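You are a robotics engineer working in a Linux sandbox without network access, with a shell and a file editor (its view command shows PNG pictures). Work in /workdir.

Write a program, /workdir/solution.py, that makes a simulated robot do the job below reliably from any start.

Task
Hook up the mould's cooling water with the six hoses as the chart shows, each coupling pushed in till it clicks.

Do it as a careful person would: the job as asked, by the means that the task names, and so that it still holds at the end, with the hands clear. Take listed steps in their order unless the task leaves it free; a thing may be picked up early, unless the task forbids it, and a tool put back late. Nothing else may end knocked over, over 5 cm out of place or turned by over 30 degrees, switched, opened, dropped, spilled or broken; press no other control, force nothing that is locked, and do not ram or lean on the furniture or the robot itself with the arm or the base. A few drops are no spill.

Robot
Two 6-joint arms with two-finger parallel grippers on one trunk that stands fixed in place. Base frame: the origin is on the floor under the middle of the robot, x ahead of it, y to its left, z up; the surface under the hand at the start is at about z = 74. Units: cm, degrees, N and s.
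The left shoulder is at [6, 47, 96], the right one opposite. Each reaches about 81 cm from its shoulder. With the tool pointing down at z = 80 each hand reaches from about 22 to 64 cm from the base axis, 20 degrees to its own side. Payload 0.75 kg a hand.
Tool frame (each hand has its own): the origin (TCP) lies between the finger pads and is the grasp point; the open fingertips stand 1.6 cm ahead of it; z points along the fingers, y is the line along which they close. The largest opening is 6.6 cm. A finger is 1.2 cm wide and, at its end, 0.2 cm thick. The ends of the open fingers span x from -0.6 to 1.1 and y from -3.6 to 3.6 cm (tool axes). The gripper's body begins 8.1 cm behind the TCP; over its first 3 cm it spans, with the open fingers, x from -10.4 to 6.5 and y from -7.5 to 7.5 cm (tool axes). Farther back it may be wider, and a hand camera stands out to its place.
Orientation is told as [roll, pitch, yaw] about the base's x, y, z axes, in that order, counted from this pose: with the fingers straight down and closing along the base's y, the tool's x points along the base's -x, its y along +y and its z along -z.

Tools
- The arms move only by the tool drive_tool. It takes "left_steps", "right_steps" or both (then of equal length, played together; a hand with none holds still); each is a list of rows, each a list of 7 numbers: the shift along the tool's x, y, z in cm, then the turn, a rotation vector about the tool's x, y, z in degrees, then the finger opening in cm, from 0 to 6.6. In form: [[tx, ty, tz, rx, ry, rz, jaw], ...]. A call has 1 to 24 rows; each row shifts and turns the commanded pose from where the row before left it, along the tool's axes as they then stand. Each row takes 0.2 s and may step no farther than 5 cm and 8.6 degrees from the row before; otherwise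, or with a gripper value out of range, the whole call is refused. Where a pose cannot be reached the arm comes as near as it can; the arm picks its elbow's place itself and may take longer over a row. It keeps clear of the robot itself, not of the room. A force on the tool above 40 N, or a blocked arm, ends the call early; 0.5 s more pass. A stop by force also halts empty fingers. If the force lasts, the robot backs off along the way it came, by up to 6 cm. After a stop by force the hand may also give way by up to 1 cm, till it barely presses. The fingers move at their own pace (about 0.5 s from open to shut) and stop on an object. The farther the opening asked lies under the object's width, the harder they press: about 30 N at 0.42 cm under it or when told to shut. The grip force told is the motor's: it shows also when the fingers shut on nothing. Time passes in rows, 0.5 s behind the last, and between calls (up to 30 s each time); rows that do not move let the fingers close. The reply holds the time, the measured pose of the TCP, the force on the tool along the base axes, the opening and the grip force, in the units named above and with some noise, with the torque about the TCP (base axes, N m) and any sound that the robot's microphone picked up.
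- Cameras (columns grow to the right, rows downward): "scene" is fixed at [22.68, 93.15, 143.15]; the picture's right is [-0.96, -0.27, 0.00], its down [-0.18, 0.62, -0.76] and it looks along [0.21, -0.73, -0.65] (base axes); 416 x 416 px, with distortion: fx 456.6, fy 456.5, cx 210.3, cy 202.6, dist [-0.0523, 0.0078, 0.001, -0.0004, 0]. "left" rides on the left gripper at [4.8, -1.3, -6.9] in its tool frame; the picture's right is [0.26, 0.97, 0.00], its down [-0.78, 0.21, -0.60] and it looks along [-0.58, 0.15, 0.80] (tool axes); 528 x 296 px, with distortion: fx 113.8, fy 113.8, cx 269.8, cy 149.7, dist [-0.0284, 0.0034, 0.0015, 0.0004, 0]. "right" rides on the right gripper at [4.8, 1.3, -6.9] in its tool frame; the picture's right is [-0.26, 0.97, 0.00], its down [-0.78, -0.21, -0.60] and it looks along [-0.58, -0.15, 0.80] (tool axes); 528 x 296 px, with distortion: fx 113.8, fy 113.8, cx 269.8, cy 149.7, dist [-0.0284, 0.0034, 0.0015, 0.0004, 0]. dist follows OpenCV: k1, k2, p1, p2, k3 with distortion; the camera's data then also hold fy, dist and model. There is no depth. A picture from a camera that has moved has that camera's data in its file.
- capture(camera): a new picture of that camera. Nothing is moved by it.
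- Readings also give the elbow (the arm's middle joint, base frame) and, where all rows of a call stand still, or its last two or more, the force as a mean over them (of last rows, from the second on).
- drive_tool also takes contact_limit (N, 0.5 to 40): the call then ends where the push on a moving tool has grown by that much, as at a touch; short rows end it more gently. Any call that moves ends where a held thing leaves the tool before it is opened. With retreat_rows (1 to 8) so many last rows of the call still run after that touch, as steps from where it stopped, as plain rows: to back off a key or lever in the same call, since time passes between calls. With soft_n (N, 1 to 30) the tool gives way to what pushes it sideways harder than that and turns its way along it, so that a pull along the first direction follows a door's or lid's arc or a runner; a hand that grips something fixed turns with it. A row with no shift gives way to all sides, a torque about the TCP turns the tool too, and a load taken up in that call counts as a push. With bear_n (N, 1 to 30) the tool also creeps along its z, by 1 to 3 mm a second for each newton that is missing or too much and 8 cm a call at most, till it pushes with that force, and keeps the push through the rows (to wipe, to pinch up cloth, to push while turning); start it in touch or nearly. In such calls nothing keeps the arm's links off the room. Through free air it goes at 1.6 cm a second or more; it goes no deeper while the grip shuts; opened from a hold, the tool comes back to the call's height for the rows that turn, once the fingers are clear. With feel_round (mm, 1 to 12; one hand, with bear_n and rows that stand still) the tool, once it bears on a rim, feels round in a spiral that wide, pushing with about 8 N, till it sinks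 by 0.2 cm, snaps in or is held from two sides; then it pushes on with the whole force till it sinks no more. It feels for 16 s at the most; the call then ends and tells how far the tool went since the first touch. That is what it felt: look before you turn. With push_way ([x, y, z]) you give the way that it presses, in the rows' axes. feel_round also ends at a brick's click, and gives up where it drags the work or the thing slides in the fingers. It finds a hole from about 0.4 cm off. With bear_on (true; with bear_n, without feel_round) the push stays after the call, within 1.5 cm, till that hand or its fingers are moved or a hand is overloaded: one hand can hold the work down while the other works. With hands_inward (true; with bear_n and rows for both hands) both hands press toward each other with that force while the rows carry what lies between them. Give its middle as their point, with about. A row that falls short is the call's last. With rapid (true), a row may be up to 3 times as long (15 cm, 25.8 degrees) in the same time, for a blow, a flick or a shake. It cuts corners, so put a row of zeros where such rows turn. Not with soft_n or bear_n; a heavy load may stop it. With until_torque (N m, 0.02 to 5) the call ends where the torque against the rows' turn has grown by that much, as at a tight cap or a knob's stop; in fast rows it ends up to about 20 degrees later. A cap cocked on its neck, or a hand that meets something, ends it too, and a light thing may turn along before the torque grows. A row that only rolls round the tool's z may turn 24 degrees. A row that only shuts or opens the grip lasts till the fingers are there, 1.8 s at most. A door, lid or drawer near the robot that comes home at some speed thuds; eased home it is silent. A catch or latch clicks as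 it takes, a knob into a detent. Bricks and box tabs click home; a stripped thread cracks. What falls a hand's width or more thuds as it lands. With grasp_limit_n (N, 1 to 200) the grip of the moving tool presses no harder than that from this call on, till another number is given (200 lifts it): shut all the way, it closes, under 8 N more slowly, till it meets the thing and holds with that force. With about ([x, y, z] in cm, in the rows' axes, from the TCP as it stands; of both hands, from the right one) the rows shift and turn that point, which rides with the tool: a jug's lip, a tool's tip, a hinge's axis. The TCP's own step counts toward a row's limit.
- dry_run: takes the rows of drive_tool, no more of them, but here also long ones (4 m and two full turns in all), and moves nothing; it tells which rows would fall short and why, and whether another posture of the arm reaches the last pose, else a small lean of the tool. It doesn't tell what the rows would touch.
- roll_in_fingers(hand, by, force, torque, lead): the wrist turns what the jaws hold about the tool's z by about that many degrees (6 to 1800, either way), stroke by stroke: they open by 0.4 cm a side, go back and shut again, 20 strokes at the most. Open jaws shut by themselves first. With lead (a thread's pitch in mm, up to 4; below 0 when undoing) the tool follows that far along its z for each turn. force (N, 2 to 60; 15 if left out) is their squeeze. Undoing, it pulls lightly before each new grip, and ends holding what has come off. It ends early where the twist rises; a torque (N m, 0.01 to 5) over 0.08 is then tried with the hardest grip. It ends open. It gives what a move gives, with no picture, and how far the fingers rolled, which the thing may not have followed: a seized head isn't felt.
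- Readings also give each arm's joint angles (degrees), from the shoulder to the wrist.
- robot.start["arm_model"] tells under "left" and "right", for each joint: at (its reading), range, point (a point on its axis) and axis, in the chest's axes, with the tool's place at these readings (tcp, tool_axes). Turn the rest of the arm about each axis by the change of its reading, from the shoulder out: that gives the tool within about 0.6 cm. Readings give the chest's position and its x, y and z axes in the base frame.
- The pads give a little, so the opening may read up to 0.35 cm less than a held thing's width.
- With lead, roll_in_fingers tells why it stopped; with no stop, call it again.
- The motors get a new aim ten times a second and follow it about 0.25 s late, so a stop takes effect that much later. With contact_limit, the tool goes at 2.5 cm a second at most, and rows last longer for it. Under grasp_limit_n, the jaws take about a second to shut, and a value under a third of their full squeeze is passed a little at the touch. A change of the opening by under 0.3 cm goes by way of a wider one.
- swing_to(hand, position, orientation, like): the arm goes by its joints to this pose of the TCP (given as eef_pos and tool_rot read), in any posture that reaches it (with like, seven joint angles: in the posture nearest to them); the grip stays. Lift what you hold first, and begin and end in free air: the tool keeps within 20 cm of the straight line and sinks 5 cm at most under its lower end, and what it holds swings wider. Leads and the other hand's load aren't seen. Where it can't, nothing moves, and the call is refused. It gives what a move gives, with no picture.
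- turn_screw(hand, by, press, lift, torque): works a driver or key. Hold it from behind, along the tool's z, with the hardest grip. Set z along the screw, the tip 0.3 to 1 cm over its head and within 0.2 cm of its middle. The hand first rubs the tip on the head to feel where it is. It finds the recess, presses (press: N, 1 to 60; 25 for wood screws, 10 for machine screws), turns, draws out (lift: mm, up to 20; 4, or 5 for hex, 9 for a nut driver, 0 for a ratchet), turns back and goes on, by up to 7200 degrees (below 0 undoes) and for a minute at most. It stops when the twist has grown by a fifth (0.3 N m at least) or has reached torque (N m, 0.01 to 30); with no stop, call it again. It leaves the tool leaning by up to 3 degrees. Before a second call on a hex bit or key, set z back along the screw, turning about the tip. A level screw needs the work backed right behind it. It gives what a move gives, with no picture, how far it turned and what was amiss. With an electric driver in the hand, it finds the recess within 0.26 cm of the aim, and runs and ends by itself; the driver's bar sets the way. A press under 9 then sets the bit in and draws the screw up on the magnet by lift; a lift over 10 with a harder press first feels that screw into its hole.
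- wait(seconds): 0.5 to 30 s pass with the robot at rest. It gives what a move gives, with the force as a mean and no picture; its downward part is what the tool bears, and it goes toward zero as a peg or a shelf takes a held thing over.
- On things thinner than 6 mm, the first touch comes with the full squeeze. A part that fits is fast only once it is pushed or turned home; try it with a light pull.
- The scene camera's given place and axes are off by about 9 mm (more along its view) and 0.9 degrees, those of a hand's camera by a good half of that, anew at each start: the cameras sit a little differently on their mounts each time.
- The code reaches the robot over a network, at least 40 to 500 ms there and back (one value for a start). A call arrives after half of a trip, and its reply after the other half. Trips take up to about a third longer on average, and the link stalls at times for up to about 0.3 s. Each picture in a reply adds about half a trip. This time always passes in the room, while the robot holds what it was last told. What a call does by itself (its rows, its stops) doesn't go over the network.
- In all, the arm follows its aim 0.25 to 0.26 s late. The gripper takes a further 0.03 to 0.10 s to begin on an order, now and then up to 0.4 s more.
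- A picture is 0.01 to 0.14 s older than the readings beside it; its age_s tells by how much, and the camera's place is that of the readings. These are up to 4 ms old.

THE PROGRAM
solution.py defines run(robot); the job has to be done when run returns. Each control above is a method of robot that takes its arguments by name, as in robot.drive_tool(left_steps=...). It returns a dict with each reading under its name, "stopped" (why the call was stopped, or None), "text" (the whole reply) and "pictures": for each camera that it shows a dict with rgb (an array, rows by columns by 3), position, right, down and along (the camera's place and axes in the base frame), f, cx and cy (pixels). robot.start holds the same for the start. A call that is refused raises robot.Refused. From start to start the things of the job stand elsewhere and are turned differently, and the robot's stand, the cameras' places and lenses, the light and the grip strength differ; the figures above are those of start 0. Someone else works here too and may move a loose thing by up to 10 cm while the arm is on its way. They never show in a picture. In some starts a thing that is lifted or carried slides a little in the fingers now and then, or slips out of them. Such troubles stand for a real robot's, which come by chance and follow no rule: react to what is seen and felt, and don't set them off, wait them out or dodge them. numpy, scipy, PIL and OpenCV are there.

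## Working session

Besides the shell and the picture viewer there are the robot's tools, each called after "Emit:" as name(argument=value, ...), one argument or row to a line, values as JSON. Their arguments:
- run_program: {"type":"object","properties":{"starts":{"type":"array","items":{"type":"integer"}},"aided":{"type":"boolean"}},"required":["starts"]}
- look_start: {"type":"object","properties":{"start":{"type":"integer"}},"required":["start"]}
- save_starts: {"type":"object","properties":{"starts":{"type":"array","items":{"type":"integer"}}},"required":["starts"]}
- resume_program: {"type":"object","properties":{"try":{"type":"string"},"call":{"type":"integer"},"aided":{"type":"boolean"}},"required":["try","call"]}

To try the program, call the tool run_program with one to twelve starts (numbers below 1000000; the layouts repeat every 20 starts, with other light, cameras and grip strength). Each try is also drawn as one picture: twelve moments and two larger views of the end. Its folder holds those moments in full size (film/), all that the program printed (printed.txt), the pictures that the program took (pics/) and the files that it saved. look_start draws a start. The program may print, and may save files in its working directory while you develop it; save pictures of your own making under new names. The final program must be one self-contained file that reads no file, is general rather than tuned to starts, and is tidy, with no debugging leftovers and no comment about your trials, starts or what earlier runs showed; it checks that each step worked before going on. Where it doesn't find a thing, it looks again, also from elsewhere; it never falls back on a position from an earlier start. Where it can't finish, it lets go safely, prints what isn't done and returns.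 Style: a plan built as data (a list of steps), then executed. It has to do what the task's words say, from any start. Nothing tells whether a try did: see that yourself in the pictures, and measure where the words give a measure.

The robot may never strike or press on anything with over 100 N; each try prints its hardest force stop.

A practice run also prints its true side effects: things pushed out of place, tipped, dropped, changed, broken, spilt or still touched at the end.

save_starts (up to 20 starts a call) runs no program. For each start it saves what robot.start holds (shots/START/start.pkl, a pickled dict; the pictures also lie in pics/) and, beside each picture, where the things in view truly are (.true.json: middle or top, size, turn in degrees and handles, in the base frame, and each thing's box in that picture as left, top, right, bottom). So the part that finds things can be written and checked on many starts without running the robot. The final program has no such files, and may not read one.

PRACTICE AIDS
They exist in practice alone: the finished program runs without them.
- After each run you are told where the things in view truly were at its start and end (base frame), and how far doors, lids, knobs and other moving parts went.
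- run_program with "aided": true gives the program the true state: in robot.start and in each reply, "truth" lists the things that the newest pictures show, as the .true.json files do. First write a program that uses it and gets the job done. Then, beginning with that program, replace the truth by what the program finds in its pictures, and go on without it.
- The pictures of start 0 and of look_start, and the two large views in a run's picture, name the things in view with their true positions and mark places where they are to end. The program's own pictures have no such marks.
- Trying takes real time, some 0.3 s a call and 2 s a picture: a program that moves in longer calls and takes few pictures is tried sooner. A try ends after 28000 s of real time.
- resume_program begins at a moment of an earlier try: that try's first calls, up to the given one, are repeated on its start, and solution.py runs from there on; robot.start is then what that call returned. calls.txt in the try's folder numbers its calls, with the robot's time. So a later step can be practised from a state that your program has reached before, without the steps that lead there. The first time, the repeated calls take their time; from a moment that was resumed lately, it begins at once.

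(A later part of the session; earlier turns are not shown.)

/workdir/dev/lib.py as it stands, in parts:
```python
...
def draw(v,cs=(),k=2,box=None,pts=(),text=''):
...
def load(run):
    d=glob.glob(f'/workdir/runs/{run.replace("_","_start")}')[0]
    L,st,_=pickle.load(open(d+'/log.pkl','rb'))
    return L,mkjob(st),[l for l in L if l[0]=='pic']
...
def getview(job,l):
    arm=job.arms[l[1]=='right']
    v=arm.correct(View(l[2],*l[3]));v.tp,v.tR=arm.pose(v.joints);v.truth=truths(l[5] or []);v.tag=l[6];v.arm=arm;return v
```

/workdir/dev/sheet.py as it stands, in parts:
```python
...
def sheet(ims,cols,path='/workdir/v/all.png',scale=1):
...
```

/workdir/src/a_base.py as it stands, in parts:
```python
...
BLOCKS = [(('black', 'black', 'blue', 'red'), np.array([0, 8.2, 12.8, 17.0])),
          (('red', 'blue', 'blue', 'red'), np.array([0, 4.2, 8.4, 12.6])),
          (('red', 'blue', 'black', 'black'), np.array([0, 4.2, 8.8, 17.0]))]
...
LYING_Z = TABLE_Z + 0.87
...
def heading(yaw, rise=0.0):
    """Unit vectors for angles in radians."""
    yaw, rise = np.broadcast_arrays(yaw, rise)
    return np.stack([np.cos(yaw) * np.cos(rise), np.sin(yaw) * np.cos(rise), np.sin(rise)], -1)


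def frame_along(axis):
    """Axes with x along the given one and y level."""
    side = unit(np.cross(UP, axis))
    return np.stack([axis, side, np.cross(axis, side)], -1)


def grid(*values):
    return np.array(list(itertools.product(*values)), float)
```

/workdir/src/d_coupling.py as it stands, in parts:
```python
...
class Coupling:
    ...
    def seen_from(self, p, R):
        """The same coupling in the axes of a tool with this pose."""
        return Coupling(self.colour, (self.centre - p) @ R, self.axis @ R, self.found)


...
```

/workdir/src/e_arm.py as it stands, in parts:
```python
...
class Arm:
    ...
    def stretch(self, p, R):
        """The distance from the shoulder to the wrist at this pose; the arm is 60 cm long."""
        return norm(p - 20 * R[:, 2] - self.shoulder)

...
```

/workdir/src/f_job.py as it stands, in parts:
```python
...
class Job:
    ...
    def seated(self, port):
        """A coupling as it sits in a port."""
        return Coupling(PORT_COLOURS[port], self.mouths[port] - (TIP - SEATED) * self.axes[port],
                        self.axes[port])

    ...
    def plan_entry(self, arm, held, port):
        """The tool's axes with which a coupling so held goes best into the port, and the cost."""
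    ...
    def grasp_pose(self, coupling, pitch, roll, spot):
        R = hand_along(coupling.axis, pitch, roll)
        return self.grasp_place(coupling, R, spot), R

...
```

```bash
cd /workdir && head -c 29000 src/f_job.py
```

```text
# ---------------------------------------------------------------- the job

# The gripper's body and cameras, as points in the tool's axes.
BODY = np.vstack([grid((-3, 3), (-7.5, -4, 0, 4, 7.5), [-8.1]),
                  grid((-10.4, -7), (-2.5, 2.5), [-8.1]),
                  grid([6.5], (-3, 0, 3), [-8.1]), grid([4.8], (-3, 0, 3), [-6.4])])
GRASP_JAW = 2.5
TRIES = 7
# Poses of the left hand (x, y, z, pitch) from which the hoses and the ports show; mirrored for
# the right one. Each further list is used only if the ports have not all been found.
SURVEYS = [[(35, 38, 100, 4), (31, 12, 100, 4), (40, 6, 93, 36), (45, 12, 89, 50),
            (44, 26, 90, 46)],
           [(40, 34, 92, 40), (48, 20, 90, 48), (36, 16, 91, 45), (48, 2, 90, 48)],
           [(48, 40, 90, 48), (34, 28, 93, 40), (42, 18, 88, 54), (38, 0, 91, 45)]]


def hand_along(axis, pitch, roll=0):
    """The tool's axes over a direction, its fingers leaning ahead by pitch, rolled about it."""
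    return frame_along(axis) @ euler('XY', [roll, -pitch]) @ FINGERS_DOWN


def overreach(arm, p, R):
    return 0.05 * max(arm.stretch(p, R) - 55, 0) ** 2 + 10 * max(arm.stretch(p, R) - 59.3, 0)


def gap_to(coupling, points, back=-3.0):
    """The least distance of the points from a coupling."""
    along = np.clip((points - coupling.centre) @ coupling.axis, back, 1.6)
    return norm(points - coupling.centre - np.outer(along, coupling.axis)).min() - 0.9


class Job:
    def __init__(self, robot):
        self.arms = [Arm(robot, 'left'), Arm(robot, 'right')]
        self.mouths = self.axes = None
        self.loose = []
        self.begun, self.plugged = set(), set()

    # ---- looking

    def survey(self):
        """Find the ports, the couplings and the errors of the hands and their cameras."""
        views, sights, result = [[], []], [], None
        for poses in SURVEYS:
            for hand, arm in enumerate(self.arms):
                self.take_turn(arm)
                for x, y, z, pitch in poses:
                    arm.move((np.array([x, y * arm.sign, z]), hand_along(heading(0), pitch)))
                    views[hand].append(arm.look())
                arm.mount_error = find_mount_error(views[hand])
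                sights += [(hand, arm.correct(view), find_rings(view))
                           for view, pose in zip(views[hand][-len(poses):], poses) if pose[3] > 20]
            result = adjust_survey(self.arms, sights)
            if result:
                break
        if not result:
            return False
        self.mouths, self.axes = port_poses(result[0])
        for arm, offset, own in zip(self.arms, result[1], views):
            arm.offset = offset
            note('hand', arm.mount_error, np.degrees(offset))  #DEV
            for view in map(arm.correct, own[:2]):
                self.take_stock(view, HOSE_LENGTH, view.p + [17, 0, 0], 26)
        note('blocks', result[0] * [1, 1, 57.3])  #DEV
        return True

    def seated(self, port):
        """A coupling as it sits in a port."""
        return Coupling(PORT_COLOURS[port], self.mouths[port] - (TIP - SEATED) * self.axes[port],
                        self.axes[port])

    def is_port(self, view, coupling):
        """Whether what shows as a coupling is an empty port, or sits in one for good."""
        return any(in_line(view, coupling, self.seated(port), 1.3)
                   and (port in self.plugged or coupling.axis @ self.axes[port] < 0.8)
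                   for port in range(len(PORTS)))

    def take_stock(self, view, colours, around, within):
        """The loose couplings in a view; they replace what was known of that place."""
        seen = [coupling for coupling in find_couplings(view, colours, around, within)
                if not self.is_port(view, coupling)]
        self.loose = seen + [old for old in self.loose if old.colour not in colours or (
            norm(old.centre[:2] - around[:2]) > within / 2
            and all(norm(old.centre - new.centre) > 3 for new in seen))]
        return seen

    def look_over(self, place, colour):
        """Look down on a place with the nearer hand."""
        arm = min(self.arms, key=lambda arm: norm(place[:2] - arm.shoulder[:2])
                  + 0.2 * norm(place[:2] - arm.pose()[0][:2]))
        p = np.array([np.clip(place[0] - 9, 27, 52), place[1], 100])
        R = hand_along(heading(0), 4)
        self.take_turn(arm)
        self.rise(arm, OPEN, (arm.within_reach(p, R), R))
        view = arm.look()
        return view, self.take_stock(view, [colour], place, 22)

    def find_end(self, ports, shunned):
        """The next coupling to plug for this pair of ports, and its port; or None."""
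        colour = PORT_COLOURS[ports[0]]
        side = 1 if ports[0] < len(PORTS) / 2 else -1
        places = [self.mouths[list(ports)].mean(0) - [6, 0, 0]]
        known = sorted((c.centre for c in self.loose if c.colour == colour),
                       key=lambda centre: -side * centre[1])
        if known and not self.plugged & set(ports):
            places = [np.mean([c for c in known[:2] if norm(c - known[0]) < 25], axis=0)]
        places += [places[0] + shift for shift in ([-4, 9, 0], [-4, -9, 0], [7, 0, 0])]
        places += [np.array([46.0, y * side, 0]) for y in (48, 28, 8, -12, -32, -50)]
        for count, place in enumerate(places):
            view, seen = self.look_over(place, colour)
            choices = [(cost + 1.5 * sum(norm(c.centre - at) < 1.5 for at in shunned), c, port)
                       for cost, c, port in self.weigh_ends(view, seen, ports, side, count)]
            note('choices', [(round(k, 1), c, port) for k, c, port in choices])  #DEV
            if choices:
                return min(choices, key=lambda choice: choice[0])[1:]
        return None

    def weigh_ends(self, view, seen, ports, side, looks):
        """Yield the couplings that may go into one of the ports next: cost, coupling, port."""
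        fixed = [port for port in self.plugged if PORT_COLOURS[port] == PORT_COLOURS[ports[0]]]
        ends = seen + [self.seated(port) for port in fixed]
        links = np.array([follow_hose(view, end, ends) for end in ends]).reshape(
            len(ends), len(ends), 2)
        doubt = np.minimum(links[..., 0], links[..., 0].T) + np.diag([np.inf] * len(ends))
        note('doubt', ends, doubt, links[..., 1])  #DEV
        mates = pair_up(doubt, tuple(range(len(ends))), 14 + 4 * looks)[1]
        for index, coupling in enumerate(seen):
            mate = mates.get(index)
            begun = [port for port in ports if port in self.begun - self.plugged
                     and in_line(view, coupling, self.seated(port), 1.3)]
            if begun:
                yield -99, coupling, begun[0]
            elif mate is not None and mate >= len(seen):
                if fixed[mate - len(seen)] in ports:
                    yield 0, coupling, sum(ports) - fixed[mate - len(seen)]
            elif self.plugged & set(ports):
                port = sum(ports) - min(self.plugged & set(ports))
                distance = norm(coupling.centre - self.mouths[port])
                if mate is None and looks and distance < 0.8 * HOSE_LENGTH[coupling.colour]:
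                    yield distance, coupling, port
            elif mate is not None:
                port = min(ports) if links[index, mate, 1] > 0 else max(ports)
                aside = side * (coupling.centre[1] + ends[mate].centre[1]) / 2
                ahead = (self.mouths[sum(ports) - port] - self.mouths[port]) @ self.axes[port]
                grasp = min(self.plan_grasp(coupling, port, self.arms)[0], 4)
                yield ((port != ports[0]) - 0.3 * aside - np.clip(0.5 * ahead, -1.2, 1.2)
                       + 3 * (1 - coupling.found) + grasp / 2), coupling, port
            elif looks > 1:
                yield 30 - 0.3 * side * coupling.centre[1], coupling, ports[0]

    # ---- planning

    def crowding(self, p, R, jaw, others=()):
        """A cost for the hand being too near the blocks, the bench and other couplings."""
        fingers = np.vstack([finger_corners(jaw, sign) for sign in (-1, 1)]).reshape(2, 4, 4, 3)
        fingers = np.linspace(fingers[:, :-1], fingers[:, 1:], 4).reshape(-1, 3)
        points = p + np.vstack([fingers, BODY]) @ R.T
        gaps = [points[len(fingers):, 2].min() - TABLE_Z - 1.5,
                np.maximum(points[:, 0] - 18, points[:, 2] - 85).min()]
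        for first, (_, offsets) in zip((0, 4, 8), BLOCKS):
            x, y, z = ((points - self.mouths[first]) @ frame_along(self.axes[first])).T
            aside = np.maximum(y - 2.8, -y - offsets[-1] - 2.8)
            gaps.append(np.max([-x, x - 13, aside, z - 4], axis=0).min())
            if first == 8:
                gaps.append(np.max([1 - x, x - 12, aside + 1, z - 7], axis=0).min())
        gaps += [gap_to(self.seated(port), points, -5) + 0.3 for port in self.plugged]
        return (12 * max(0.4 - min(gaps), 0)
                + sum(0.5 * max(-gap_to(other, points), 0) for other in others))

    def plan_entry(self, arm, held, port):
        """The tool's axes with which a coupling so held goes best into the port, and the cost."""
        side = unit(np.cross(np.cross(held.axis, [0, 1, 0]), held.axis))
        in_hand = np.c_[held.axis, side, np.cross(held.axis, side)]
        options = []
        for roll in range(-24, 25, 6):
            R = frame_along(self.axes[port]) @ euler('x', roll) @ in_hand.T
            p = self.seated(port).centre - R @ held.centre
            options.append(((roll / 25) ** 2 + overreach(arm, p, R), p, R))
        options = sorted(options, key=lambda option: option[0])[:4]
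        return min(((cost + self.crowding(p, R, 2.2), R) for cost, p, R in options),
                   key=lambda option: option[0])

    @staticmethod
    def grasp_place(coupling, R, spot, under=0.75):
        """Where the tool takes a coupling, the fingers' tips so far under its axis."""
        tips = np.vstack([finger_corners(GRASP_JAW, sign)[:4] for sign in (-1, 1)])
        up = frame_along(coupling.axis)[:, 2]
        below = -((tips - [0.3, 0, 0]) @ R.T @ up).min()
        depth = (below - under) / -(R[:, 2] @ up)
        return coupling.centre + spot * coupling.axis - R @ [0.3, 0, depth]

    def grasp_pose(self, coupling, pitch, roll, spot):
        R = hand_along(coupling.axis, pitch, roll)
        return self.grasp_place(coupling, R, spot), R

    def plan_grasp(self, coupling, port, arms, spots=SPOTS):
        """The best way to take a coupling for a port: cost, arm, and pitch, roll and spot."""
        others = [c for c in self.loose if 1.2 < norm(c.centre - coupling.centre) < 12]
        options = []
        for arm, pitch in itertools.product(arms, (-20, -5, 5, 10, 15, 20, 25, 30)):
            held = coupling.seen_from(*self.grasp_pose(coupling, pitch, 0, -0.7))
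            entry = min(self.plan_entry(arm, held, port)[0], 5)
            ease = ((pitch - 14) / 20) ** 2 + 0.003 * norm(coupling.centre - arm.pose()[0])
            options += [(ease + abs(roll) / 16 + spots[spot] + entry * (spot > FERRULE),
                         arm, (pitch, roll, spot))
                        for roll in (-30, -20, -12, -6, 0, 6, 12, 20, 30) for spot in spots]
        best = (np.inf,)
        for cost, arm, grasp in sorted(options, key=lambda option: option[0]):
            if cost < best[0]:
                p, R = self.grasp_pose(coupling, *grasp)
                cost += overreach(arm, p, R) + self.crowding(p, R, GRASP_JAW, others)
                if cost < best[0] and cost + arm.strain(p, R) < best[0]:
                    best = cost + arm.strain(p, R), arm, grasp
        return best

    def open_spot(self, port, taken):
        """The step from the front of a port to where a coupling lies clear of the taken ones."""
        front = self.mouths - 7.5 * self.axes
        steps = [front[other] - front[port] for other in (port - 1, port + 1) if other in taken]
        if len(steps) == 2:
            return np.mean(steps, axis=0)
        return sum((min(norm(step) - 6, 0) * unit(step) for step in steps), np.zeros(3))

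    def landing_detour(self, port, other):
        """Where beside its port a hose's first end comes down, so that the second one, which
        hangs from it and lands 10 cm aside, comes to lie between the plugged couplings."""
        if 2 * other - port not in self.plugged or abs(other - port) > 1:
            return np.zeros(3)
        front = self.mouths - 7.5 * self.axes
        side = np.cross(UP, self.axes[port]) * np.sign(port - other)
        aside = (front[other] + self.open_spot(other, self.plugged | {port}) - front[port]) @ side
        return side * max(1.35 * (aside - 10), -7.5)

    # ---- moving

    @staticmethod
    def rise(arm, jaw, *poses):
        """Take the empty hand up out of the work, and on through these poses."""
        p, R = arm.pose()
        if p[2] < 86:
            back = p - 3 * R[:, 2]
            arm.move((back, R), (np.r_[back[:2], max(back[2], 88)], R))
        arm.jaw = jaw
        if arm.move(*poses) and poses[-1][0][2] > 90:
            arm.check_aim()

    def park(self, arm):
        p = np.array([28, 47 * arm.sign, 105])
        if norm(arm.pose()[0] - p) > 4:
            self.rise(arm, OPEN, (p, hand_along(heading(0), 0)))

    def take_turn(self, arm):
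        for other in self.arms:
            if other is not arm:
                self.park(other)

    def look_closely(self, arm, coupling, within):
        """Find a coupling again in a new picture."""
        view = arm.look()
        seen = [c for c in find_couplings(view, [coupling.colour],
                                          view.on_level(coupling.centre - view.p, LYING_Z), 8)
                if not self.is_port(view, c)]

        def change(new):
            return (norm(np.cross(new.centre - coupling.centre, unit(new.centre - view.p)))
                    + 3 * norm((new.axis - coupling.axis)[:2]))
        return view, min((c for c in seen if change(c) < within), key=change, default=None)

    def pick(self, coupling, port):
        """Grip a coupling. The result is the arm and the coupling in its tool's axes, or None."""
        cost, arm, grasp = self.plan_grasp(coupling, port, self.arms)
        note('grasp', cost, arm.side, *grasp)  #DEV
        self.take_turn(arm)
        level = Coupling(coupling.colour, coupling.centre, unit(coupling.axis * [1, 1, 0.3]))
        p, R = self.grasp_pose(level, *grasp[:2], -0.7)
        p = p + [0, 0, 7] - 2 * level.axis
        while self.crowding(p - UP, R, 5) > 0:
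            p = p + UP
        p = arm.within_reach(p, R, 58.5)
        self.rise(arm, 4.5, (np.r_[p[:2], max(p[2] + 1, 89)], R), (p, R))
        first, coupling = self.look_closely(arm, coupling, 3.5)
        note('hover', coupling, true=coupling)  #DEV
        if coupling is None:
            return None
        cost, _, grasp = self.plan_grasp(coupling, port, [arm], spot_costs(first, coupling))
        note('grasp', cost, *grasp[:2], 'spot', grasp[2])  #DEV
        p, R = self.grasp_pose(coupling, *grasp)
        away = unit(UP - R[:, 2])
        arm.jaw = GRASP_JAW
        arm.move((p + 4.5 * away, R), (p + 2.6 * away, R))
        _, coupling = self.look_closely(arm, coupling, 1.5)
        note('near', coupling, true=coupling)  #DEV
        if coupling is None:
            return None
        if abs(coupling.axis[2]) < 0.1:
            coupling.axis = unit(coupling.axis * [1, 1, 0])
        p, R = self.grasp_pose(coupling, *grasp)
        arm.move((p + 1.7 * away, R))
        if abs((arm.pose()[0] - p - 1.7 * away) @ R[:, 1]) > 0.2:
            arm.move((p + 1.4 * away, R))
        arm.move((p, R), learn=False)
        note('down', (arm.pose()[0] - p) @ frame_along(coupling.axis), arm.force)  #DEV
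        if not arm.grip(0):
            arm.grip(0)
        note('width', arm.width, arm.force, LOG[-1][5][arm.side + '_grip_force'] if LOG[-1][0] == 'move' else '')  #DEV
        if not 0.5 < arm.width < 2.0:
            arm.grip(GRASP_JAW)
            return None
        return arm, coupling.seen_from(*arm.pose())

    @staticmethod
    def carry(arm, held, height, goal_p, goal_R, detour):
        """Lift a coupling, nose up so that its hose does not lever it in the fingers, and bring
        it to a pose, coming down beside that by the detour."""
        p, R = arm.pose()
        back = p + 3 * unit(UP - R[:, 2]) - 1.5 * unit((R @ held.axis) * [1, 1, 0])
        nose_up = euler('y', -min(1.5 * (height - PORT_Z), 28))
        high = [(arm.within_reach(np.r_[place[:2], max(height, back[2] + 3)], axes @ nose_up),
                 axes @ nose_up) for place, axes in ((back, R), (goal_p + detour, goal_R))]
        low = [detour + 3 * UP] * int(detour.any()) + [2.2 * UP, 0 * UP]
        return arm.move((back, R), *high, *[(goal_p + step, goal_R) for step in low])

    @staticmethod
    def let_go(arm):
        if arm.jaw < GRASP_JAW:
            arm.grip(arm.jaw)
            arm.grip(GRASP_JAW)

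    def lay_down(self, arm, held, port):
        """Lower a coupling from the front of its port to the bench, and let go."""
        p, R = arm.pose()
        drop = min((p + R @ (held.centre + s * held.axis))[2] for s in (-1, 1)) - LYING_Z
        p = arm.within_reach(p + self.open_spot(port, self.plugged) - 2 * self.axes[port], R)
        arm.move((p, R), (p - np.clip(drop - 0.7, 0, p[2] - TABLE_Z - 2.4) * UP, R), learn=False)
        arm.grip(GRASP_JAW)

    def entry_place(self, held, R, mouth, port, depth):
        """Where the tool is when the held coupling's tip is so deep in the port."""
        return mouth + depth * self.axes[port] - R @ (held.centre + TIP * held.axis)

    def sight(self, arm, held, port):
        """Measure the held coupling and the port's mouth in one picture."""
        view, mouth = arm.look(), self.mouths[port]
        p, R = arm.pose()
        held = find_held(view, p, R, held.colour)
        body = Coupling(held.colour, p + R @ held.centre, R @ held.axis)
        note('held', held.centre, np.degrees(np.arcsin(held.axis[1:])), held.found, body, true=body)  #DEV
        axes = frame_along(body.axis)
        view.hide(body.centre + coupling_outline('red', (view.p - body.centre) @ axes)[0] @ axes.T)
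        fits = [fit_port([view], held.colour, mouth + frame_along(self.axes[port]) @ shift,
                         self.axes[port], (2, 1, 1, 0.1, 0.5, 0.5))
                for shift in grid([0], (0, -0.5, 0.5), (0, -0.5, 0.5))]
        place, found = max(fits, key=lambda fit: fit[1])
        # Its size, the block's face and its height each tell how far along its ray the port is.
        ray = place - view.p
        places = [place, view.on_level(ray, PORT_Z),
                  view.p + ray * ((mouth - view.p) @ self.axes[port]) / (ray @ self.axes[port])]
        note('port', np.array(places)[:, 2] - PORT_Z, found, np.mean(places, 0))  #DEV
        return held, np.mean(places, axis=0) if found > 0.55 else None

    def tip_place(self, arm, held, mouth, port):
        """Where the held coupling's tip is: its depth in the port, to the left and up."""
        p, R = arm.pose()
        return (p + R @ (held.centre + TIP * held.axis) - mouth) @ frame_along(self.axes[port])

    def lead_in(self, arm, held, R, mouth, port):
        """Lead the tip along the port's axis into its mouth."""
        for depth in (-1.6, -1.1, -0.8, -0.55, -0.35):
            arm.move((self.entry_place(held, R, mouth, port, depth), R))
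            note('lead', self.tip_place(arm, held, mouth, port), arm.force, tip=arm)  #DEV
            if depth > -1 and norm(self.tip_place(arm, held, mouth, port)[1:]) < 0.07:
                break
        for depth in (-0.2, 0.5):
            arm.move((self.entry_place(held, R, mouth, port, depth), R), learn=False)
            note('enter', self.tip_place(arm, held, mouth, port), arm.force, tip=arm)  #DEV

    def push(self, arm, held, R, mouth, port):
        """Push harder and harder, till the coupling clicks or the fingers slide along it. False
        if its tip has missed the hole."""
        axis = self.axes[port]

        def depth():
            return self.tip_place(arm, held, mouth, port)[0]

        def press(force):
            nose_up = turn(np.radians(0.08 * force) * np.cross(axis, UP)) @ R
            done = arm.press(self.entry_place(held, nose_up, mouth, port, depth() + 0.2), nose_up,
                             force * axis)
            note('push', force, self.tip_place(arm, held, mouth, port), arm.force, arm.clicked, tip=arm)  #DEV
            return done

        slid = 1.85 if arm.width > 1.4 else 2.8
        for force, least in ((7, -0.3), (14, 0.25), (19, 0.5), (23, 0.6), (26, 0.6), (28, 0.6)):
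            done = press(force)
            if arm.clicked:
                press(0.7 * force)
            if arm.clicked or not done or not least < depth() < slid or norm(arm.force) > 35:
                break
        return arm.clicked or depth() > 0.6

    def regrip(self, arm, held, R, mouth, port):
        """Grip a coupling that hangs in its port behind the sleeve. The result is that coupling
        in the tool's axes, or None."""
        arm.move((self.entry_place(held, R, mouth, port, -2), R))
        hanging = Coupling(held.colour, mouth - (TIP - DETENT) * self.axes[port],
                           unit(self.axes[port] + 0.04 * UP))
        seen = fit_coupling([arm.look()], hanging, (0.3, 0.2, 0.1, 0.1, 2, 2))
        note('hanging', hanging, seen, true=seen)  #DEV
        if seen.found < 0.45:
            return None
        p = self.grasp_place(seen, R, FERRULE, 1.2)
        arm.move((p - 0.5 * self.axes[port], R))
        arm.move((p, R), learn=False)
        arm.grip(0)
        note('regrip', arm.force, arm.pose()[0] - p, tip=arm)  #DEV
        return seen.seen_from(*arm.pose()) if arm.width > 0.7 else None

    def holds(self, arm, held, R, mouth, port):
        """Whether the held coupling stays in its port under a light pull."""
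        depth = self.tip_place(arm, held, mouth, port)[0]
        for pull in (0.5, 1.2):
            arm.press(self.entry_place(held, R, mouth, port, depth - pull), R,
                      -6 * pull * self.axes[port])
        note('PULL', self.tip_place(arm, held, mouth, port)[0] - depth, arm.force, tip=arm)  #DEV
        return arm.width > 0.7 and self.tip_place(arm, held, mouth, port)[0] > depth - 0.9

    def push_home(self, arm, held, R, mouth, port):
        """Let go of a coupling that is in its port. Till it has clicked, take it again and push
        against the back of its sleeve; if that does not help, take it out."""
        for attempt in range(4):
            self.let_go(arm)
            gripped = not arm.clicked and self.regrip(arm, held, R, mouth, port)
            if gripped:
                self.push(arm, gripped, R, mouth, port)
                arm.grip(0)
                if attempt and not arm.clicked:
                    arm.clicked = self.holds(arm, gripped, R, mouth, port)
                    if not arm.clicked:
                        self.draw_back(arm, gripped, R, mouth, port)
                        return self.lay_down(arm, gripped, port)
        self.let_go(arm)
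        note('released', arm.force, tip=arm)  #DEV
        return arm.clicked

    def draw_back(self, arm, held, R, mouth, port):
        arm.move((self.entry_place(held, R, mouth, port, -1), R),
                 (self.entry_place(held, R, mouth, port, -4.5) + arm.peep(R), R), learn=False)

    def insert(self, arm, held, port):
        """Plug the coupling that is held in front of the port. If it fails, lay it down."""
        for nudge in ([0, 0, -0.04], [-0.1, 0, -0.16], [-0.3, 0, 0.1]):
            for staged in (False, True):
                if arm.width < 0.5:
                    return self.let_go(arm)
                seen, mouth = self.sight(arm, held, port)
                if seen.found < 0.5:
                    return self.lay_down(arm, held, port)
                held = seen
                cost, best_R = self.plan_entry(arm, held, port)
                note('entry', cost)  #DEV
                if cost > 4 or (mouth is None and staged):
                    return self.lay_down(arm, held, port)
                if not staged:
                    R, mouth = best_R, self.mouths[port] if mouth is None else mouth
                    p = self.entry_place(held, R, mouth, port, -2.8) + arm.peep(R)
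                    arm.move((p - self.axes[port], R), (p, R))
            mouth = mouth + frame_along(self.axes[port]) @ nudge
            arm.clicked = False
            self.lead_in(arm, held, R, mouth, port)
            if self.push(arm, held, R, mouth, port):
                self.begun.add(port)
                return self.push_home(arm, held, R, mouth, port)
            self.draw_back(arm, held, R, mouth, port)
        return self.lay_down(arm, held, port)

    def plug(self, coupling, port, other):
        """Take a coupling to a port and plug it in; its hose is to lead to the other port."""
        picked = self.pick(coupling, port)
        if not picked:
            return False
        arm, held = picked
        cost, R = self.plan_entry(arm, held, port)
        p = self.entry_place(held, R, self.mouths[port], port, -4.5) + arm.peep(R)
        p = arm.within_reach(p, R, 59)
        if other in self.plugged:
            height, detour = PORT_Z + min(3 + 0.3 * norm(p - arm.pose()[0]), 9), np.zeros(3)
        else:
            detour = self.landing_detour(port, other)
            height = LYING_Z + 0.6 * HOSE_LENGTH[held.colour] + (7 if detour.any() else 1)
        if not self.carry(arm, held, height, p, R, detour) and arm.width > 0.5:
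            self.carry(arm, held, height, p, R, detour)
        if cost > 4 or arm.width < 1.45:
            return self.lay_down(arm, held, port)
        return self.insert(arm, held, port)

    def connect(self, *names):
        """Plug one hose into these two ports, by choice the first-named first."""
        ports = tuple(PORTS.index(name) for name in names)
        shunned = []
        while not self.plugged >= set(ports) and len(shunned) < TRIES:
            choice = self.find_end(ports, shunned)
            if not choice:
                return False
            coupling, port = choice
            note('=== plug', port, coupling, job=self)  #DEV
            if self.plug(coupling, port, sum(ports) - port):
                self.plugged.add(port)
                self.loose = [other for other in self.loose if other is not coupling]
            else:
                note('FAILED', port)  #DEV
                shunned.append(coupling.centre)
        return self.plugged >= set(ports)

    def clear_hands(self):
        for arm in sorted(self.arms, key=lambda arm: arm.pose()[0][2]):
            self.let_go(arm)
            self.park(arm)
        return True


def pair_up(doubt, ends, limit):
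    """The pairing of the ends with the least doubt in all: that doubt, and each end's mate."""
    if not ends:
        return 0, {}
    total, mates = pair_up(doubt, ends[1:], limit)
    best = total + limit / 2, mates
    for other in ends[1:]:
        if doubt[ends[0], other] < limit:
            total, mates = pair_up(doubt, tuple(end for end in ends[1:] if end != other), limit)
            if total + doubt[ends[0], other] < best[0]:
                best = total + doubt[ends[0], other], {**mates, ends[0]: other, other: ends[0]}
    return best


def make_plan(job):
    """The blue hoses go first, beginning with the one that has to move away from the other."""
    blue = [('connect', 'SUPPLY 1', 'IN 1'), ('connect', 'SUPPLY 2', 'IN 2')]
    middle = job.mouths[5:7, 1].mean()
    if sum(c.centre[1] - middle for c in job.loose if c.colour == 'blue') > 0:
        blue.reverse()
    return blue + [('connect', 'OUT 1', 'RETURN 1'),
                   ('connect', 'cavity inner LOOP', 'cavity outer LOOP'),
                   ('connect', 'OUT 2', 'RETURN 2'),
                   ('connect', 'core inner LOOP', 'core outer LOOP')]


def run(robot):
    job = Job(robot)
    try:
        if resumed(job) or job.survey():  #DEV if job.survey():
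            for action, *details in make_plan(job)[:STEPS]:  #DEV for action, *details in make_plan(job):
                getattr(job, action)(*details)
    finally:
        job.clear_hands()
        save_log(job)  #DEV
    missing = [name for port, name in enumerate(PORTS) if port not in job.plugged]
    print('Not connected: ' + ', '.join(missing) if missing else 'All six hoses are connected.')
```

```bash
cd /workdir && tail -c +29001 src/f_job.py; cat src/z_dev.py; cat dev/lib.py dev/ed.py dev/sum.py dev/show.py
```

```text
import os, pickle, sys, time
np.set_printoptions(precision=2, suppress=True, linewidth=250)
LOG, LAST, STEPS = [], {'t': 0, 'calls': 0, 'T0': time.time()}, 99
Coupling.__repr__ = lambda c: '%s(%.2f %.2f %.2f y%.0f r%.0f f%.2f)' % (c.colour[2], *c.centre, np.degrees(np.arctan2(c.axis[1], c.axis[0])), np.degrees(np.arcsin(c.axis[2])), c.found)
def _near(p):
    T = [t for t in LAST.get('truth') or [] if t['name'] == 'hose coupling']
    if not T: return None
    t = min(T, key=lambda t: norm(np.array(t['centre']) - p))
    return Coupling('true', np.array(t['centre']), heading(np.radians(t['yaw'] + 90), np.radians(t.get('tilt', 90) - 90)))
def note(*a, true=None, tip=None, job=None):
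    s = ' '.join(f'{x:.2f}' if isinstance(x, float) else str(x).replace('\n', '') for x in a).replace('np.float64', '')
    if true is not None and _near(true.centre): s += f' TRUE {_near(true.centre)}'
    if tip is not None and _near(tip.pose()[0]):
        c = _near(tip.pose()[0]); s += f' w{tip.width} TIP {c.centre + 3 * c.axis} ' + ' '.join(str(c).split()[3:5])
    LOG.append(('note', s))
    if job: LOG.append(('state', LAST['t'], _state(job))); save_log(job)
    if 'quiet' in LAST: print(s)
    else:
        with open('notes.txt', 'a') as f: print(f"{LAST['t']:.0f} c{LAST['calls']} p{sum(l[0] == 'pic' for l in LOG) - 1} {s}", file=f)
def _state(job):
    return dict(mouths=job.mouths, axes=job.axes, plugged=set(job.plugged), loose=[(c.colour, c.centre, c.axis, c.found) for c in job.loose],
                arms=[{k: copy.deepcopy(v) for k, v in vars(a).items() if k != 'robot'} for a in job.arms], calls=LAST['calls'])
def log_move(arm, before, aims, reply):
    LAST.update(t=reply['t'], truth=reply.get('truth'), calls=LAST['calls'] + 1)
    LOG.append(('move', arm.side, np.array(aims), before, arm.q, reply, sys._getframe(2).f_code.co_name))
    ex = [l for l in reply['text'].split('\n') if l and not l.startswith(('t:', 'left', 'right', 'chest', 'stops so', 'heard: snap'))]
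    if ex or reply['stopped']: note('EXTRA', reply['stopped'], ex)
def log_picture(arm, picture):
    LAST['calls'] += 1
    LOG.append(('pic', arm.side, picture, (arm.read_p, arm.read_R, arm.q, arm.width), (arm.offset, arm.mount_error), LAST.get('truth'), sys._getframe(2).f_code.co_name))
def save_log(job):
    with open('log.pkl', 'wb') as f: pickle.dump((LOG, _state(job), time.time() - LAST['T0']), f)
def resumed(job):
    t = job.arms[0].robot.start['t']
    if t < 1: return False
    L = pickle.load(open('/workdir/runs/' + open('/workdir/resume.txt').read().strip() + '/log.pkl', 'rb'))[0]
    st = min((l for l in L if l[0] == 'state'), key=lambda l: abs(l[1] - t))[2]
    job.mouths, job.axes, job.plugged, job.loose = st['mouths'], st['axes'], st['plugged'], [Coupling(*c) for c in st['loose']]
    for a, d in zip(job.arms, st['arms']): vars(a).update(d)
    LAST['calls'] = st['calls']
    return True
import glob,pickle,sys,time
sys.path.insert(0,'/workdir/dev')
for f in sorted(glob.glob('/workdir/src/[a-z]_*.py')): exec(compile(open(f).read(),f,'exec'))
from sheet import sheet
LAST['quiet']=1
np.set_printoptions(precision=2,suppress=True,linewidth=200)
def rawview(pic,r,side):
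    v=View(pic,np.array(r[side+'_eef_pos']),euler('xyz',r[side+'_tool_rot'])@FINGERS_DOWN,r[side+'_grip_width'])
    v.tp,v.tR,v.w=v.hand_p,v.hand_R,v.width
    return v
def mask(v):
    for s in(-1,1): v.hide(v.tp+finger_corners(v.w,s)@v.tR.T)
def draw(v,cs=(),k=2,box=None,pts=(),text=''):
    im=np.clip(v.rgb*165,0,255);im[v.free==0,1]+=30
    im=np.clip(cv2.resize(im[::-1,::-1],None,fx=k,fy=k,interpolation=cv2.INTER_CUBIC),0,255).astype(np.uint8)
    px=lambda P:np.round((np.array([527.5,295.5])-v.pixel(P))*k-.5).astype(int)
    for c in cs:
        R=frame_along(c.axis);P=coupling_outline(c.colour,(v.p-c.centre)@R)[0]@R.T+c.centre
        for u in px(P): cv2.circle(im,tuple(map(int,u)),0 if k<3 else 1,(0,255,0),-1)
        cv2.putText(im,f'{c.colour[2]}{c.found:.2f}',tuple(map(int,px(c.centre+4*c.axis))),0,.4,(0,255,255))
    for P in pts:
        for u in px(np.array(P)): cv2.circle(im,tuple(map(int,u)),1,(255,0,255),-1)
    if box: im=im[int(box[0]*k):int(box[1]*k),int(box[2]*k):int(box[3]*k)].copy()
    cv2.putText(im,text,(3,14),0,.5,(0,255,0))
    return im
def truths(T):
    return [(np.array(t['centre']),heading(np.radians(t['yaw']+90),np.radians(t.get('tilt',90)-90))) for t in T if t['name']=='hose coupling']
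class FakeRobot: pass
def load(run):
    d=glob.glob(f'/workdir/runs/{run.replace("_","_start")}')[0]
    L,st,_=pickle.load(open(d+'/log.pkl','rb'))
    return L,mkjob(st),[l for l in L if l[0]=='pic']
def mkjob(st):
    job=Job.__new__(Job);job.mouths,job.axes,job.plugged,job.loose=st['mouths'],st['axes'],st['plugged'],[Coupling(*c) for c in st['loose']]
    job.arms=[Arm.__new__(Arm) for _ in(0,1)]
    for a,d in zip(job.arms,st['arms']): vars(a).update(d)
    return job
def getview(job,l):
    arm=job.arms[l[1]=='right']
    v=arm.correct(View(l[2],*l[3]));v.tp,v.tR=arm.pose(v.joints);v.truth=truths(l[5] or []);v.tag=l[6];v.arm=arm;return v
import glob
def rep(a,b,n=1):
    fs=[f for f in glob.glob('/workdir/src/*.py') if a in open(f).read()]
    assert len(fs)==1,(fs,a)
    s=open(fs[0]).read();assert s.count(a)==n,(s.count(a),a)
    open(fs[0],'w').write(s.replace(a,b))
def between(a,b,new):
    fs=[f for f in glob.glob('/workdir/src/*.py') if a in open(f).read()]
    assert len(fs)==1,(fs,a)
    s=open(fs[0]).read();i=s.index(a);j=s.index(b,i+1) if b else len(s)
    open(fs[0],'w').write(s[:i]+new+s[j:])
import sys,re
for run in sys.argv[1:]:
    d='/workdir/runs/'+run.replace('_','_start');print('##',run)
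    cur='';looks=0
    for l in open(d+'/notes.txt'):
        t,c,p,rest=l.rstrip().split(' ',3);w=rest.split()
        nums=lambda s:[float(x) for x in re.findall(r'-?\d+\.?\d*',s)]
        if w[0]=='choices': looks+=1
        elif w[0]=='===':
            if cur:print(cur)
            cur=f'{t} {c} {p} L{looks} >{w[2]}';looks=0
        elif w[0]=='grasp':
            cur+=f' {w[2][0]}' if w[2] in('left','right') else f' k{float(w[1]):.1f} p{w[2]}'+(f' r{w[3]}' if w[3]!='0' else '')+(f' s{w[5]}' if w[5]!='-0.70' else '')
        elif w[0] in('hover','near') and w[1]=='None': cur+=f' NO-{w[0]}({p})'
        elif w[0]=='down':
            n=nums(rest)
            if max(map(abs,n[:3]))>.3: cur+=f' down{n[:3]}'
        elif w[0]=='width': cur+=f' w{w[1]}' if abs(float(w[1])-1.66)>.06 else ''
        elif w[0]=='held': n=nums(rest);cur+=f' h{n[4]:.0f}'+(f'?{n[5]:.2f}' if n[5]<.65 else '')
        elif w[0]=='port': n=nums(rest);cur+=f',?{n[3]:.2f}' if n[3]<.7 else ''
        elif w[0]=='entry' and float(w[1])>2: cur+=f' E{w[1]}'
        elif w[0]=='push':
            n=nums(rest)
            if not cur.endswith('!'): cur=re.sub(r' P\S*$','',cur)+f' P{n[0]:.0f}@{n[1]:.1f}'+('!' if 'True' in rest else '')
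        elif w[0]=='regrip': cur+=' RG'+re.search(r' w([\d.]+)',rest).group(1) if ' w' in rest else ' RG'
        elif w[0]=='EXTRA': cur+=f' X{c}<'+re.sub(r'None |the |\W*commanded pose.*','',rest[6:])[:34]+'>'
        elif w[0]=='FAILED': cur+=' FAIL'
        elif w[0].isupper() : cur+=' '+rest[:60]
    print(cur,'L',looks)
from lib import *
# show.py run:pic[:k] ... draws found couplings
ims=[];cache={}
for a in sys.argv[1:]:
    w=a.split(':');run=w[0]
    if run not in cache: cache[run]=load(run)
    L,job,P=cache[run]
    for n in w[1].split(','):
        v=getview(job,P[int(n)])
        cs=find_couplings(v,w[2].split(',') if len(w)>2 else HOSE_LENGTH,v.tp+[6,0,0],24) if len(w)<3 or w[2] else []
        ims.append(draw(v,cs,k=2,box=(20,270,110,420),text=f'{run} p{n} {v.tag}'))
sheet(ims,2 if len(ims)<5 else 3,scale=.75)
```

```bash
cd /workdir && cp -r src src_018 && cd dev && cat sheet.py && cat > reach.py <<'E'
from lib import *
RUNS={0:'015',3:'015',18:'015',**{k:'018' for k in(1,2,5,7,11,12,14,16)},**{k:'019' for k in(4,6,8,9,10,13,15,17,19)}}
if __name__=='__main__':
  for k in sorted(RUNS):
    L,job,P=load(f'{RUNS[k]}_{k}');job.plugged=set()
    s=''
    for port in range(12):
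        res=[]
        for arm in job.arms:
            for pitch in (5,10,15,20,25,30,35,40):
                c=Coupling('red',np.array([40,0,LYING_Z]),heading(0.))
                held=c.seen_from(*job.grasp_pose(c,pitch,0,-.7))
                cost,R=job.plan_entry(arm,held,port)
                res.append((cost+((pitch-14)/20)**2,arm.side[0],pitch,arm.stretch(job.seated(port).centre-R@held.centre,R)))
        b=min(res)
        if b[0]>.6: s+=f' [{port}: {job.mouths[port][:2].round(0)} {b[0]:.1f} {b[1]} p{b[2]} s{b[3]:.1f}]'
    print(k,job.mouths[[0,4,8],:2].round(0).tolist(),np.degrees(np.arctan2(job.axes[::4,1],job.axes[::4,0])).round(0),s)
E
python3 reach.py
```

```text
import cv2,numpy as np
def sheet(ims,cols,path='/workdir/v/all.png',scale=1):
    ims=[cv2.resize(np.ascontiguousarray(i),None,fx=scale,fy=scale,interpolation=cv2.INTER_CUBIC) for i in ims]
    h=max(i.shape[0] for i in ims);w=max(i.shape[1] for i in ims)
    rows=-(-len(ims)//cols);g=np.zeros((rows*h,cols*w,3),np.uint8)
    for k,i in enumerate(ims):
        if i.ndim==2:i=i[...,None]
        g[k//cols*h:k//cols*h+i.shape[0],k%cols*w:k%cols*w+i.shape[1]]=np.clip(i,0,255)
    cv2.imwrite(path,g[...,::-1])
0 [[58.0, 40.0], [53.0, 16.0], [56.0, -5.0]] [ -8.  -0. -27.]  [8: [56. -5.] 0.7 r p15 s56.9]
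1 [[50.0, 33.0], [53.0, 7.0], [54.0, -14.0]] [-0.  1. 16.] 
2 [[57.0, 15.0], [58.0, -9.0], [61.0, -30.0]] [ 19.   0. -13.]  [1: [59.  8.] 0.7 l p20 s56.2] [2: [61.  3.] 1.6 l p20 s58.5] [3: [62. -1.] 2.4 r p40 s58.4]
3 [[50.0, 32.0], [53.0, 6.0], [52.0, -15.0]] [11.  1.  0.] 
4 [[57.0, 20.0], [52.0, -4.0], [51.0, -22.0]] [-3.  0.  0.] 
5 [[51.0, 27.0], [49.0, 1.0], [51.0, -18.0]] [-7.  0.  6.] 
6 [[54.0, 32.0], [54.0, 6.0], [54.0, -15.0]] [  5.   0. -15.] 
7 [[55.0, 20.0], [58.0, -4.0], [54.0, -23.0]] [-5.  0. -2.]  [4: [58. -4.] 0.7 r p25 s56.6]
8 [[56.0, 26.0], [58.0, 1.0], [56.0, -17.0]] [ 1.  0. -1.]  [4: [58.  1.] 1.1 l p25 s57.4] [5: [58. -3.] 0.9 r p25 s57.6]
9 [[56.0, 35.0], [58.0, 12.0], [54.0, -9.0]] [6. 0. 8.]  [6: [58.  4.] 0.7 l p25 s56.7] [7: [58. -0.] 1.3 r p30 s57.9]
10 [[55.0, 16.0], [58.0, -9.0], [59.0, -30.0]] [  5.   0. -15.]  [3: [56. -1.] 0.8 r p25 s57.5]
11 [[56.0, 26.0], [58.0, 1.0], [58.0, -21.0]] [-12.  -0.  12.]  [4: [58.  1.] 1.5 r p25 s58.6] [5: [58. -3.] 0.7 r p25 s57.0]
12 [[55.0, 21.0], [57.0, -4.0], [57.0, -26.0]] [ 1. -1. -2.] 
13 [[51.0, 31.0], [53.0, 6.0], [56.0, -13.0]] [ 17.  -0. -24.]  [8: [ 56. -13.] 4.1 r p5 s53.3]
14 [[54.0, 27.0], [58.0, 2.0], [56.0, -19.0]] [ 5.  0. -8.]  [4: [58.  2.] 1.1 l p25 s57.4] [5: [59. -3.] 1.0 r p25 s56.6]
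15 [[47.0, 31.0], [52.0, 6.0], [50.0, -14.0]] [16.  0.  7.] 
16 [[55.0, 17.0], [58.0, -9.0], [61.0, -31.0]] [  8.  -1. -27.]  [3: [57.  0.] 1.1 r p25 s57.3]
17 [[48.0, 24.0], [53.0, 2.0], [57.0, -18.0]] [19.  0. -3.] 
18 [[55.0, 36.0], [57.0, 11.0], [56.0, -9.0]] [-7.  0. -4.]  [6: [57.  3.] 0.7 l p25 s56.9] [7: [57. -1.] 1.0 r p25 s56.9]
19 [[51.0, 14.0], [53.0, -10.0], [58.0, -28.0]] [ 10.  -0. -26.]  [8: [ 58. -28.] 11.4 r p5 s49.1]
```

```bash
cd /workdir && ls runs/018_start2 runs/018_start2/film | head -40; cd dev; python3 sum.py 018_2
```

```text
runs/018_start2:
calls.txt
film
film.png
log.pkl
notes.txt
pics
printed.txt
solution.py

runs/018_start2/film:
00_0s.png
01_30s.png
02_59s.png
03_87s.png
04_111s.png
05_148s.png
06_186s.png
07_236s.png
08_294s.png
09_386s.png
10_477s.png
11_585s.png
## 018_2
48 c24 p10 L1 >6 r k0.0 p15 h15 h15 P23@1.2!
87 c52 p15 L1 >9 r k0.0 p15 h17 h17 P28@1.4!
123 c80 p20 L1 >5 r k0.1 p15 h12 h13 P23@1.4!
161 c106 p25 L1 >2 l k3.6 p20 r-30 h20 h19 P23@1.5!
206 c135 p30 L1 >4 r k1.0 p30 r6 h27 h28 P19@1.2!
250 c163 p35 L1 >3 r k6.4 p30 r20 s-2.65 w0.00 FAIL
267 c174 p38 L1 >3 r k8.6 p25 r20 s-4.00 down[0.11, 0.02, 0.37] w0.00 FAIL
285 c186 p41 L1 >3 r k6.4 p30 r20 s-2.65 w0.00 FAIL
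302 c197 p44 L1 >3 l k9.1 p20 r-30 s-2.65 NO-near(p46) FAIL
320 c205 p47 L1 >1 l k0.7 p20 h20 h20 P23@1.4!
356 c232 p52 L1 >0 l k0.3 p20 h20 h20 P23@1.3!
404 c265 p59 L3 >8 r k0.0 p15 h17 h18 P23@1.3!
445 c294 p64 L1 >7 r k5.5 p30 r6 s-1.20 NO-near(p66) FAIL
456 c301 p67 L1 >7 r NO-hover(p68) FAIL
467 c308 p70 L2 >7 r k4.9 p15 r6 s-2.65 w1.13 Xc316<stopped in row 8 (right hand): for> Xc317<stopped in row 4 (right hand): for> FAIL
490 c322 p73 L1 >7 r k7.1 p20 r20 s-4.00 w0.61 Xc330<['heard: pop']> FAIL
514 c335 p76 L1 >10 r k0.0 p15 down[0.29, 0.12, 0.32] h17 h18 P23@1.3!
549 c361 p81 L1 >11 r k2.6 p20 h18 h18 P23@1.4! L 0
```

View /workdir/runs/018_start2/film.png

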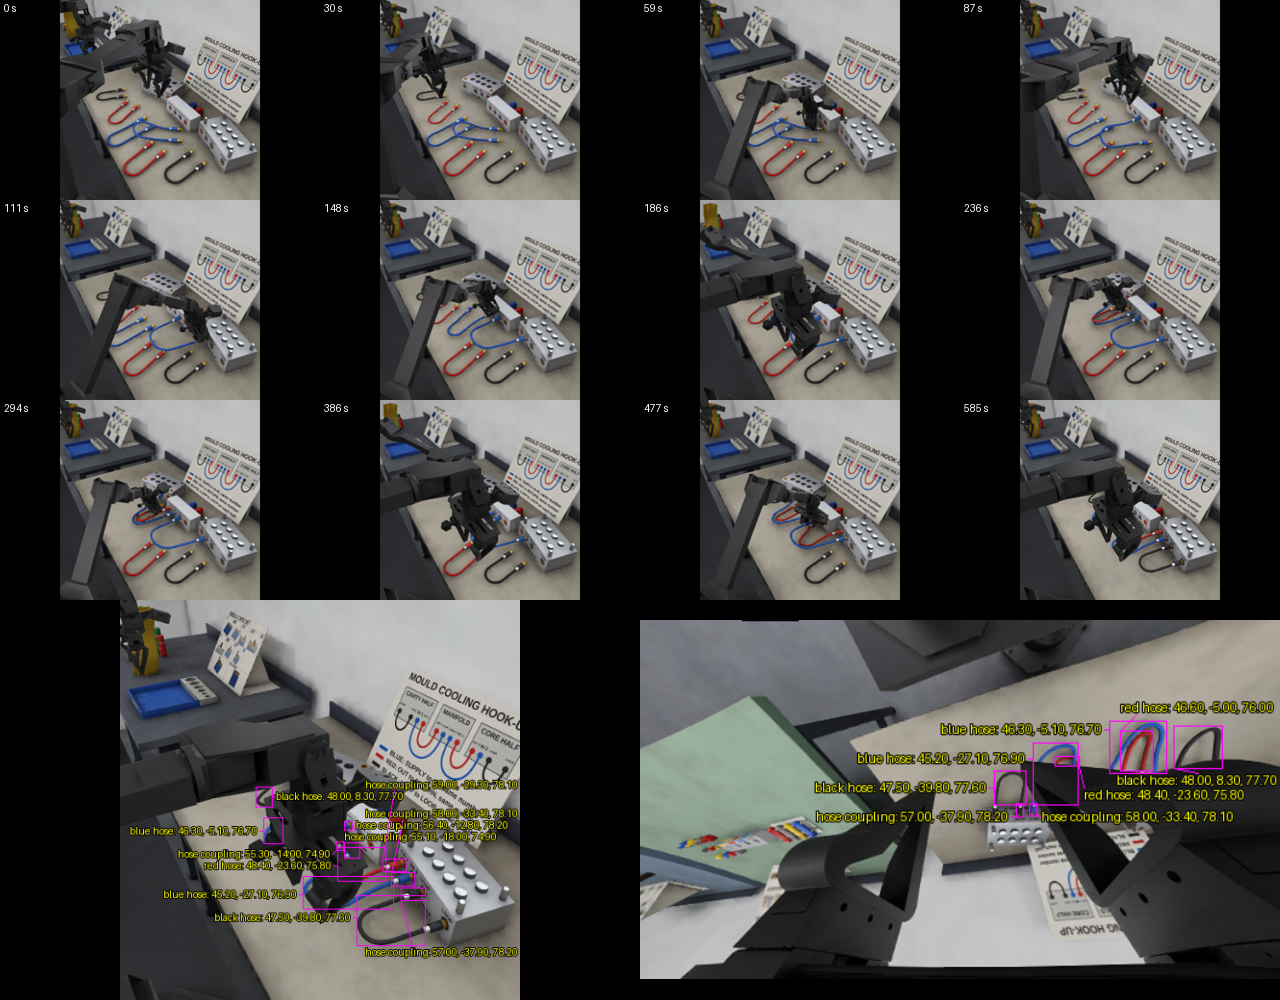

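```bash
cd /workdir/dev && cat > t30.py <<'E'
from reach import *
ims=[]
for k in (19,13):
    L,job,P=load(f'{RUNS[k]}_{k}')
    print(k,job.mouths[[3,4,7,8,9]].round(1).tolist())
    for n in ((6,9) if k==19 else (6,8)):
        v=getview(job,P[n])
        pts=[]
        for first,(_,off) in zip((0,4,8),BLOCKS):
            F=frame_along(job.axes[first])
            pts.append(job.mouths[first]+grid((0,6),(2.8,-off[-1]-2.8),(-4.2,4))@F.T)
        ims.append(draw(v,[],k=3,box=(0,170,150,370),pts=pts,text=f'{k} p{n}'))
sheet(ims,2)
E
python3 t30.py; python3 -c "
import json
for k in (19,13):
  for t in json.load(open(f'/workdir/shots/{k}/pics/000_scene.true.json')):
    if 'hose' not in t['name']: print(k,{a:b for a,b in t.items() if a not in('box',)})
" 2>&1 | cut -c1-250 | head -30
```

```text
19 [[53.6, -2.5, 78.2], [53.0, -9.5, 78.2], [52.9, -22.1, 78.2], [57.5, -28.2, 78.2], [55.7, -32.0, 78.2]]
13 [[56.2, 14.7, 78.2], [52.7, 6.2, 78.2], [52.6, -6.4, 78.2], [56.1, -12.7, 78.2], [54.4, -16.5, 78.2]]
Traceback (most recent call last):
  File "<string>", line 5, in <module>
    if 'hose' not in t['name']: print(k,{a:b for a,b in t.items() if a not in('box',)})
                     ~^^^^^^^^
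TypeError: string indices must be integers, not 'str'
```

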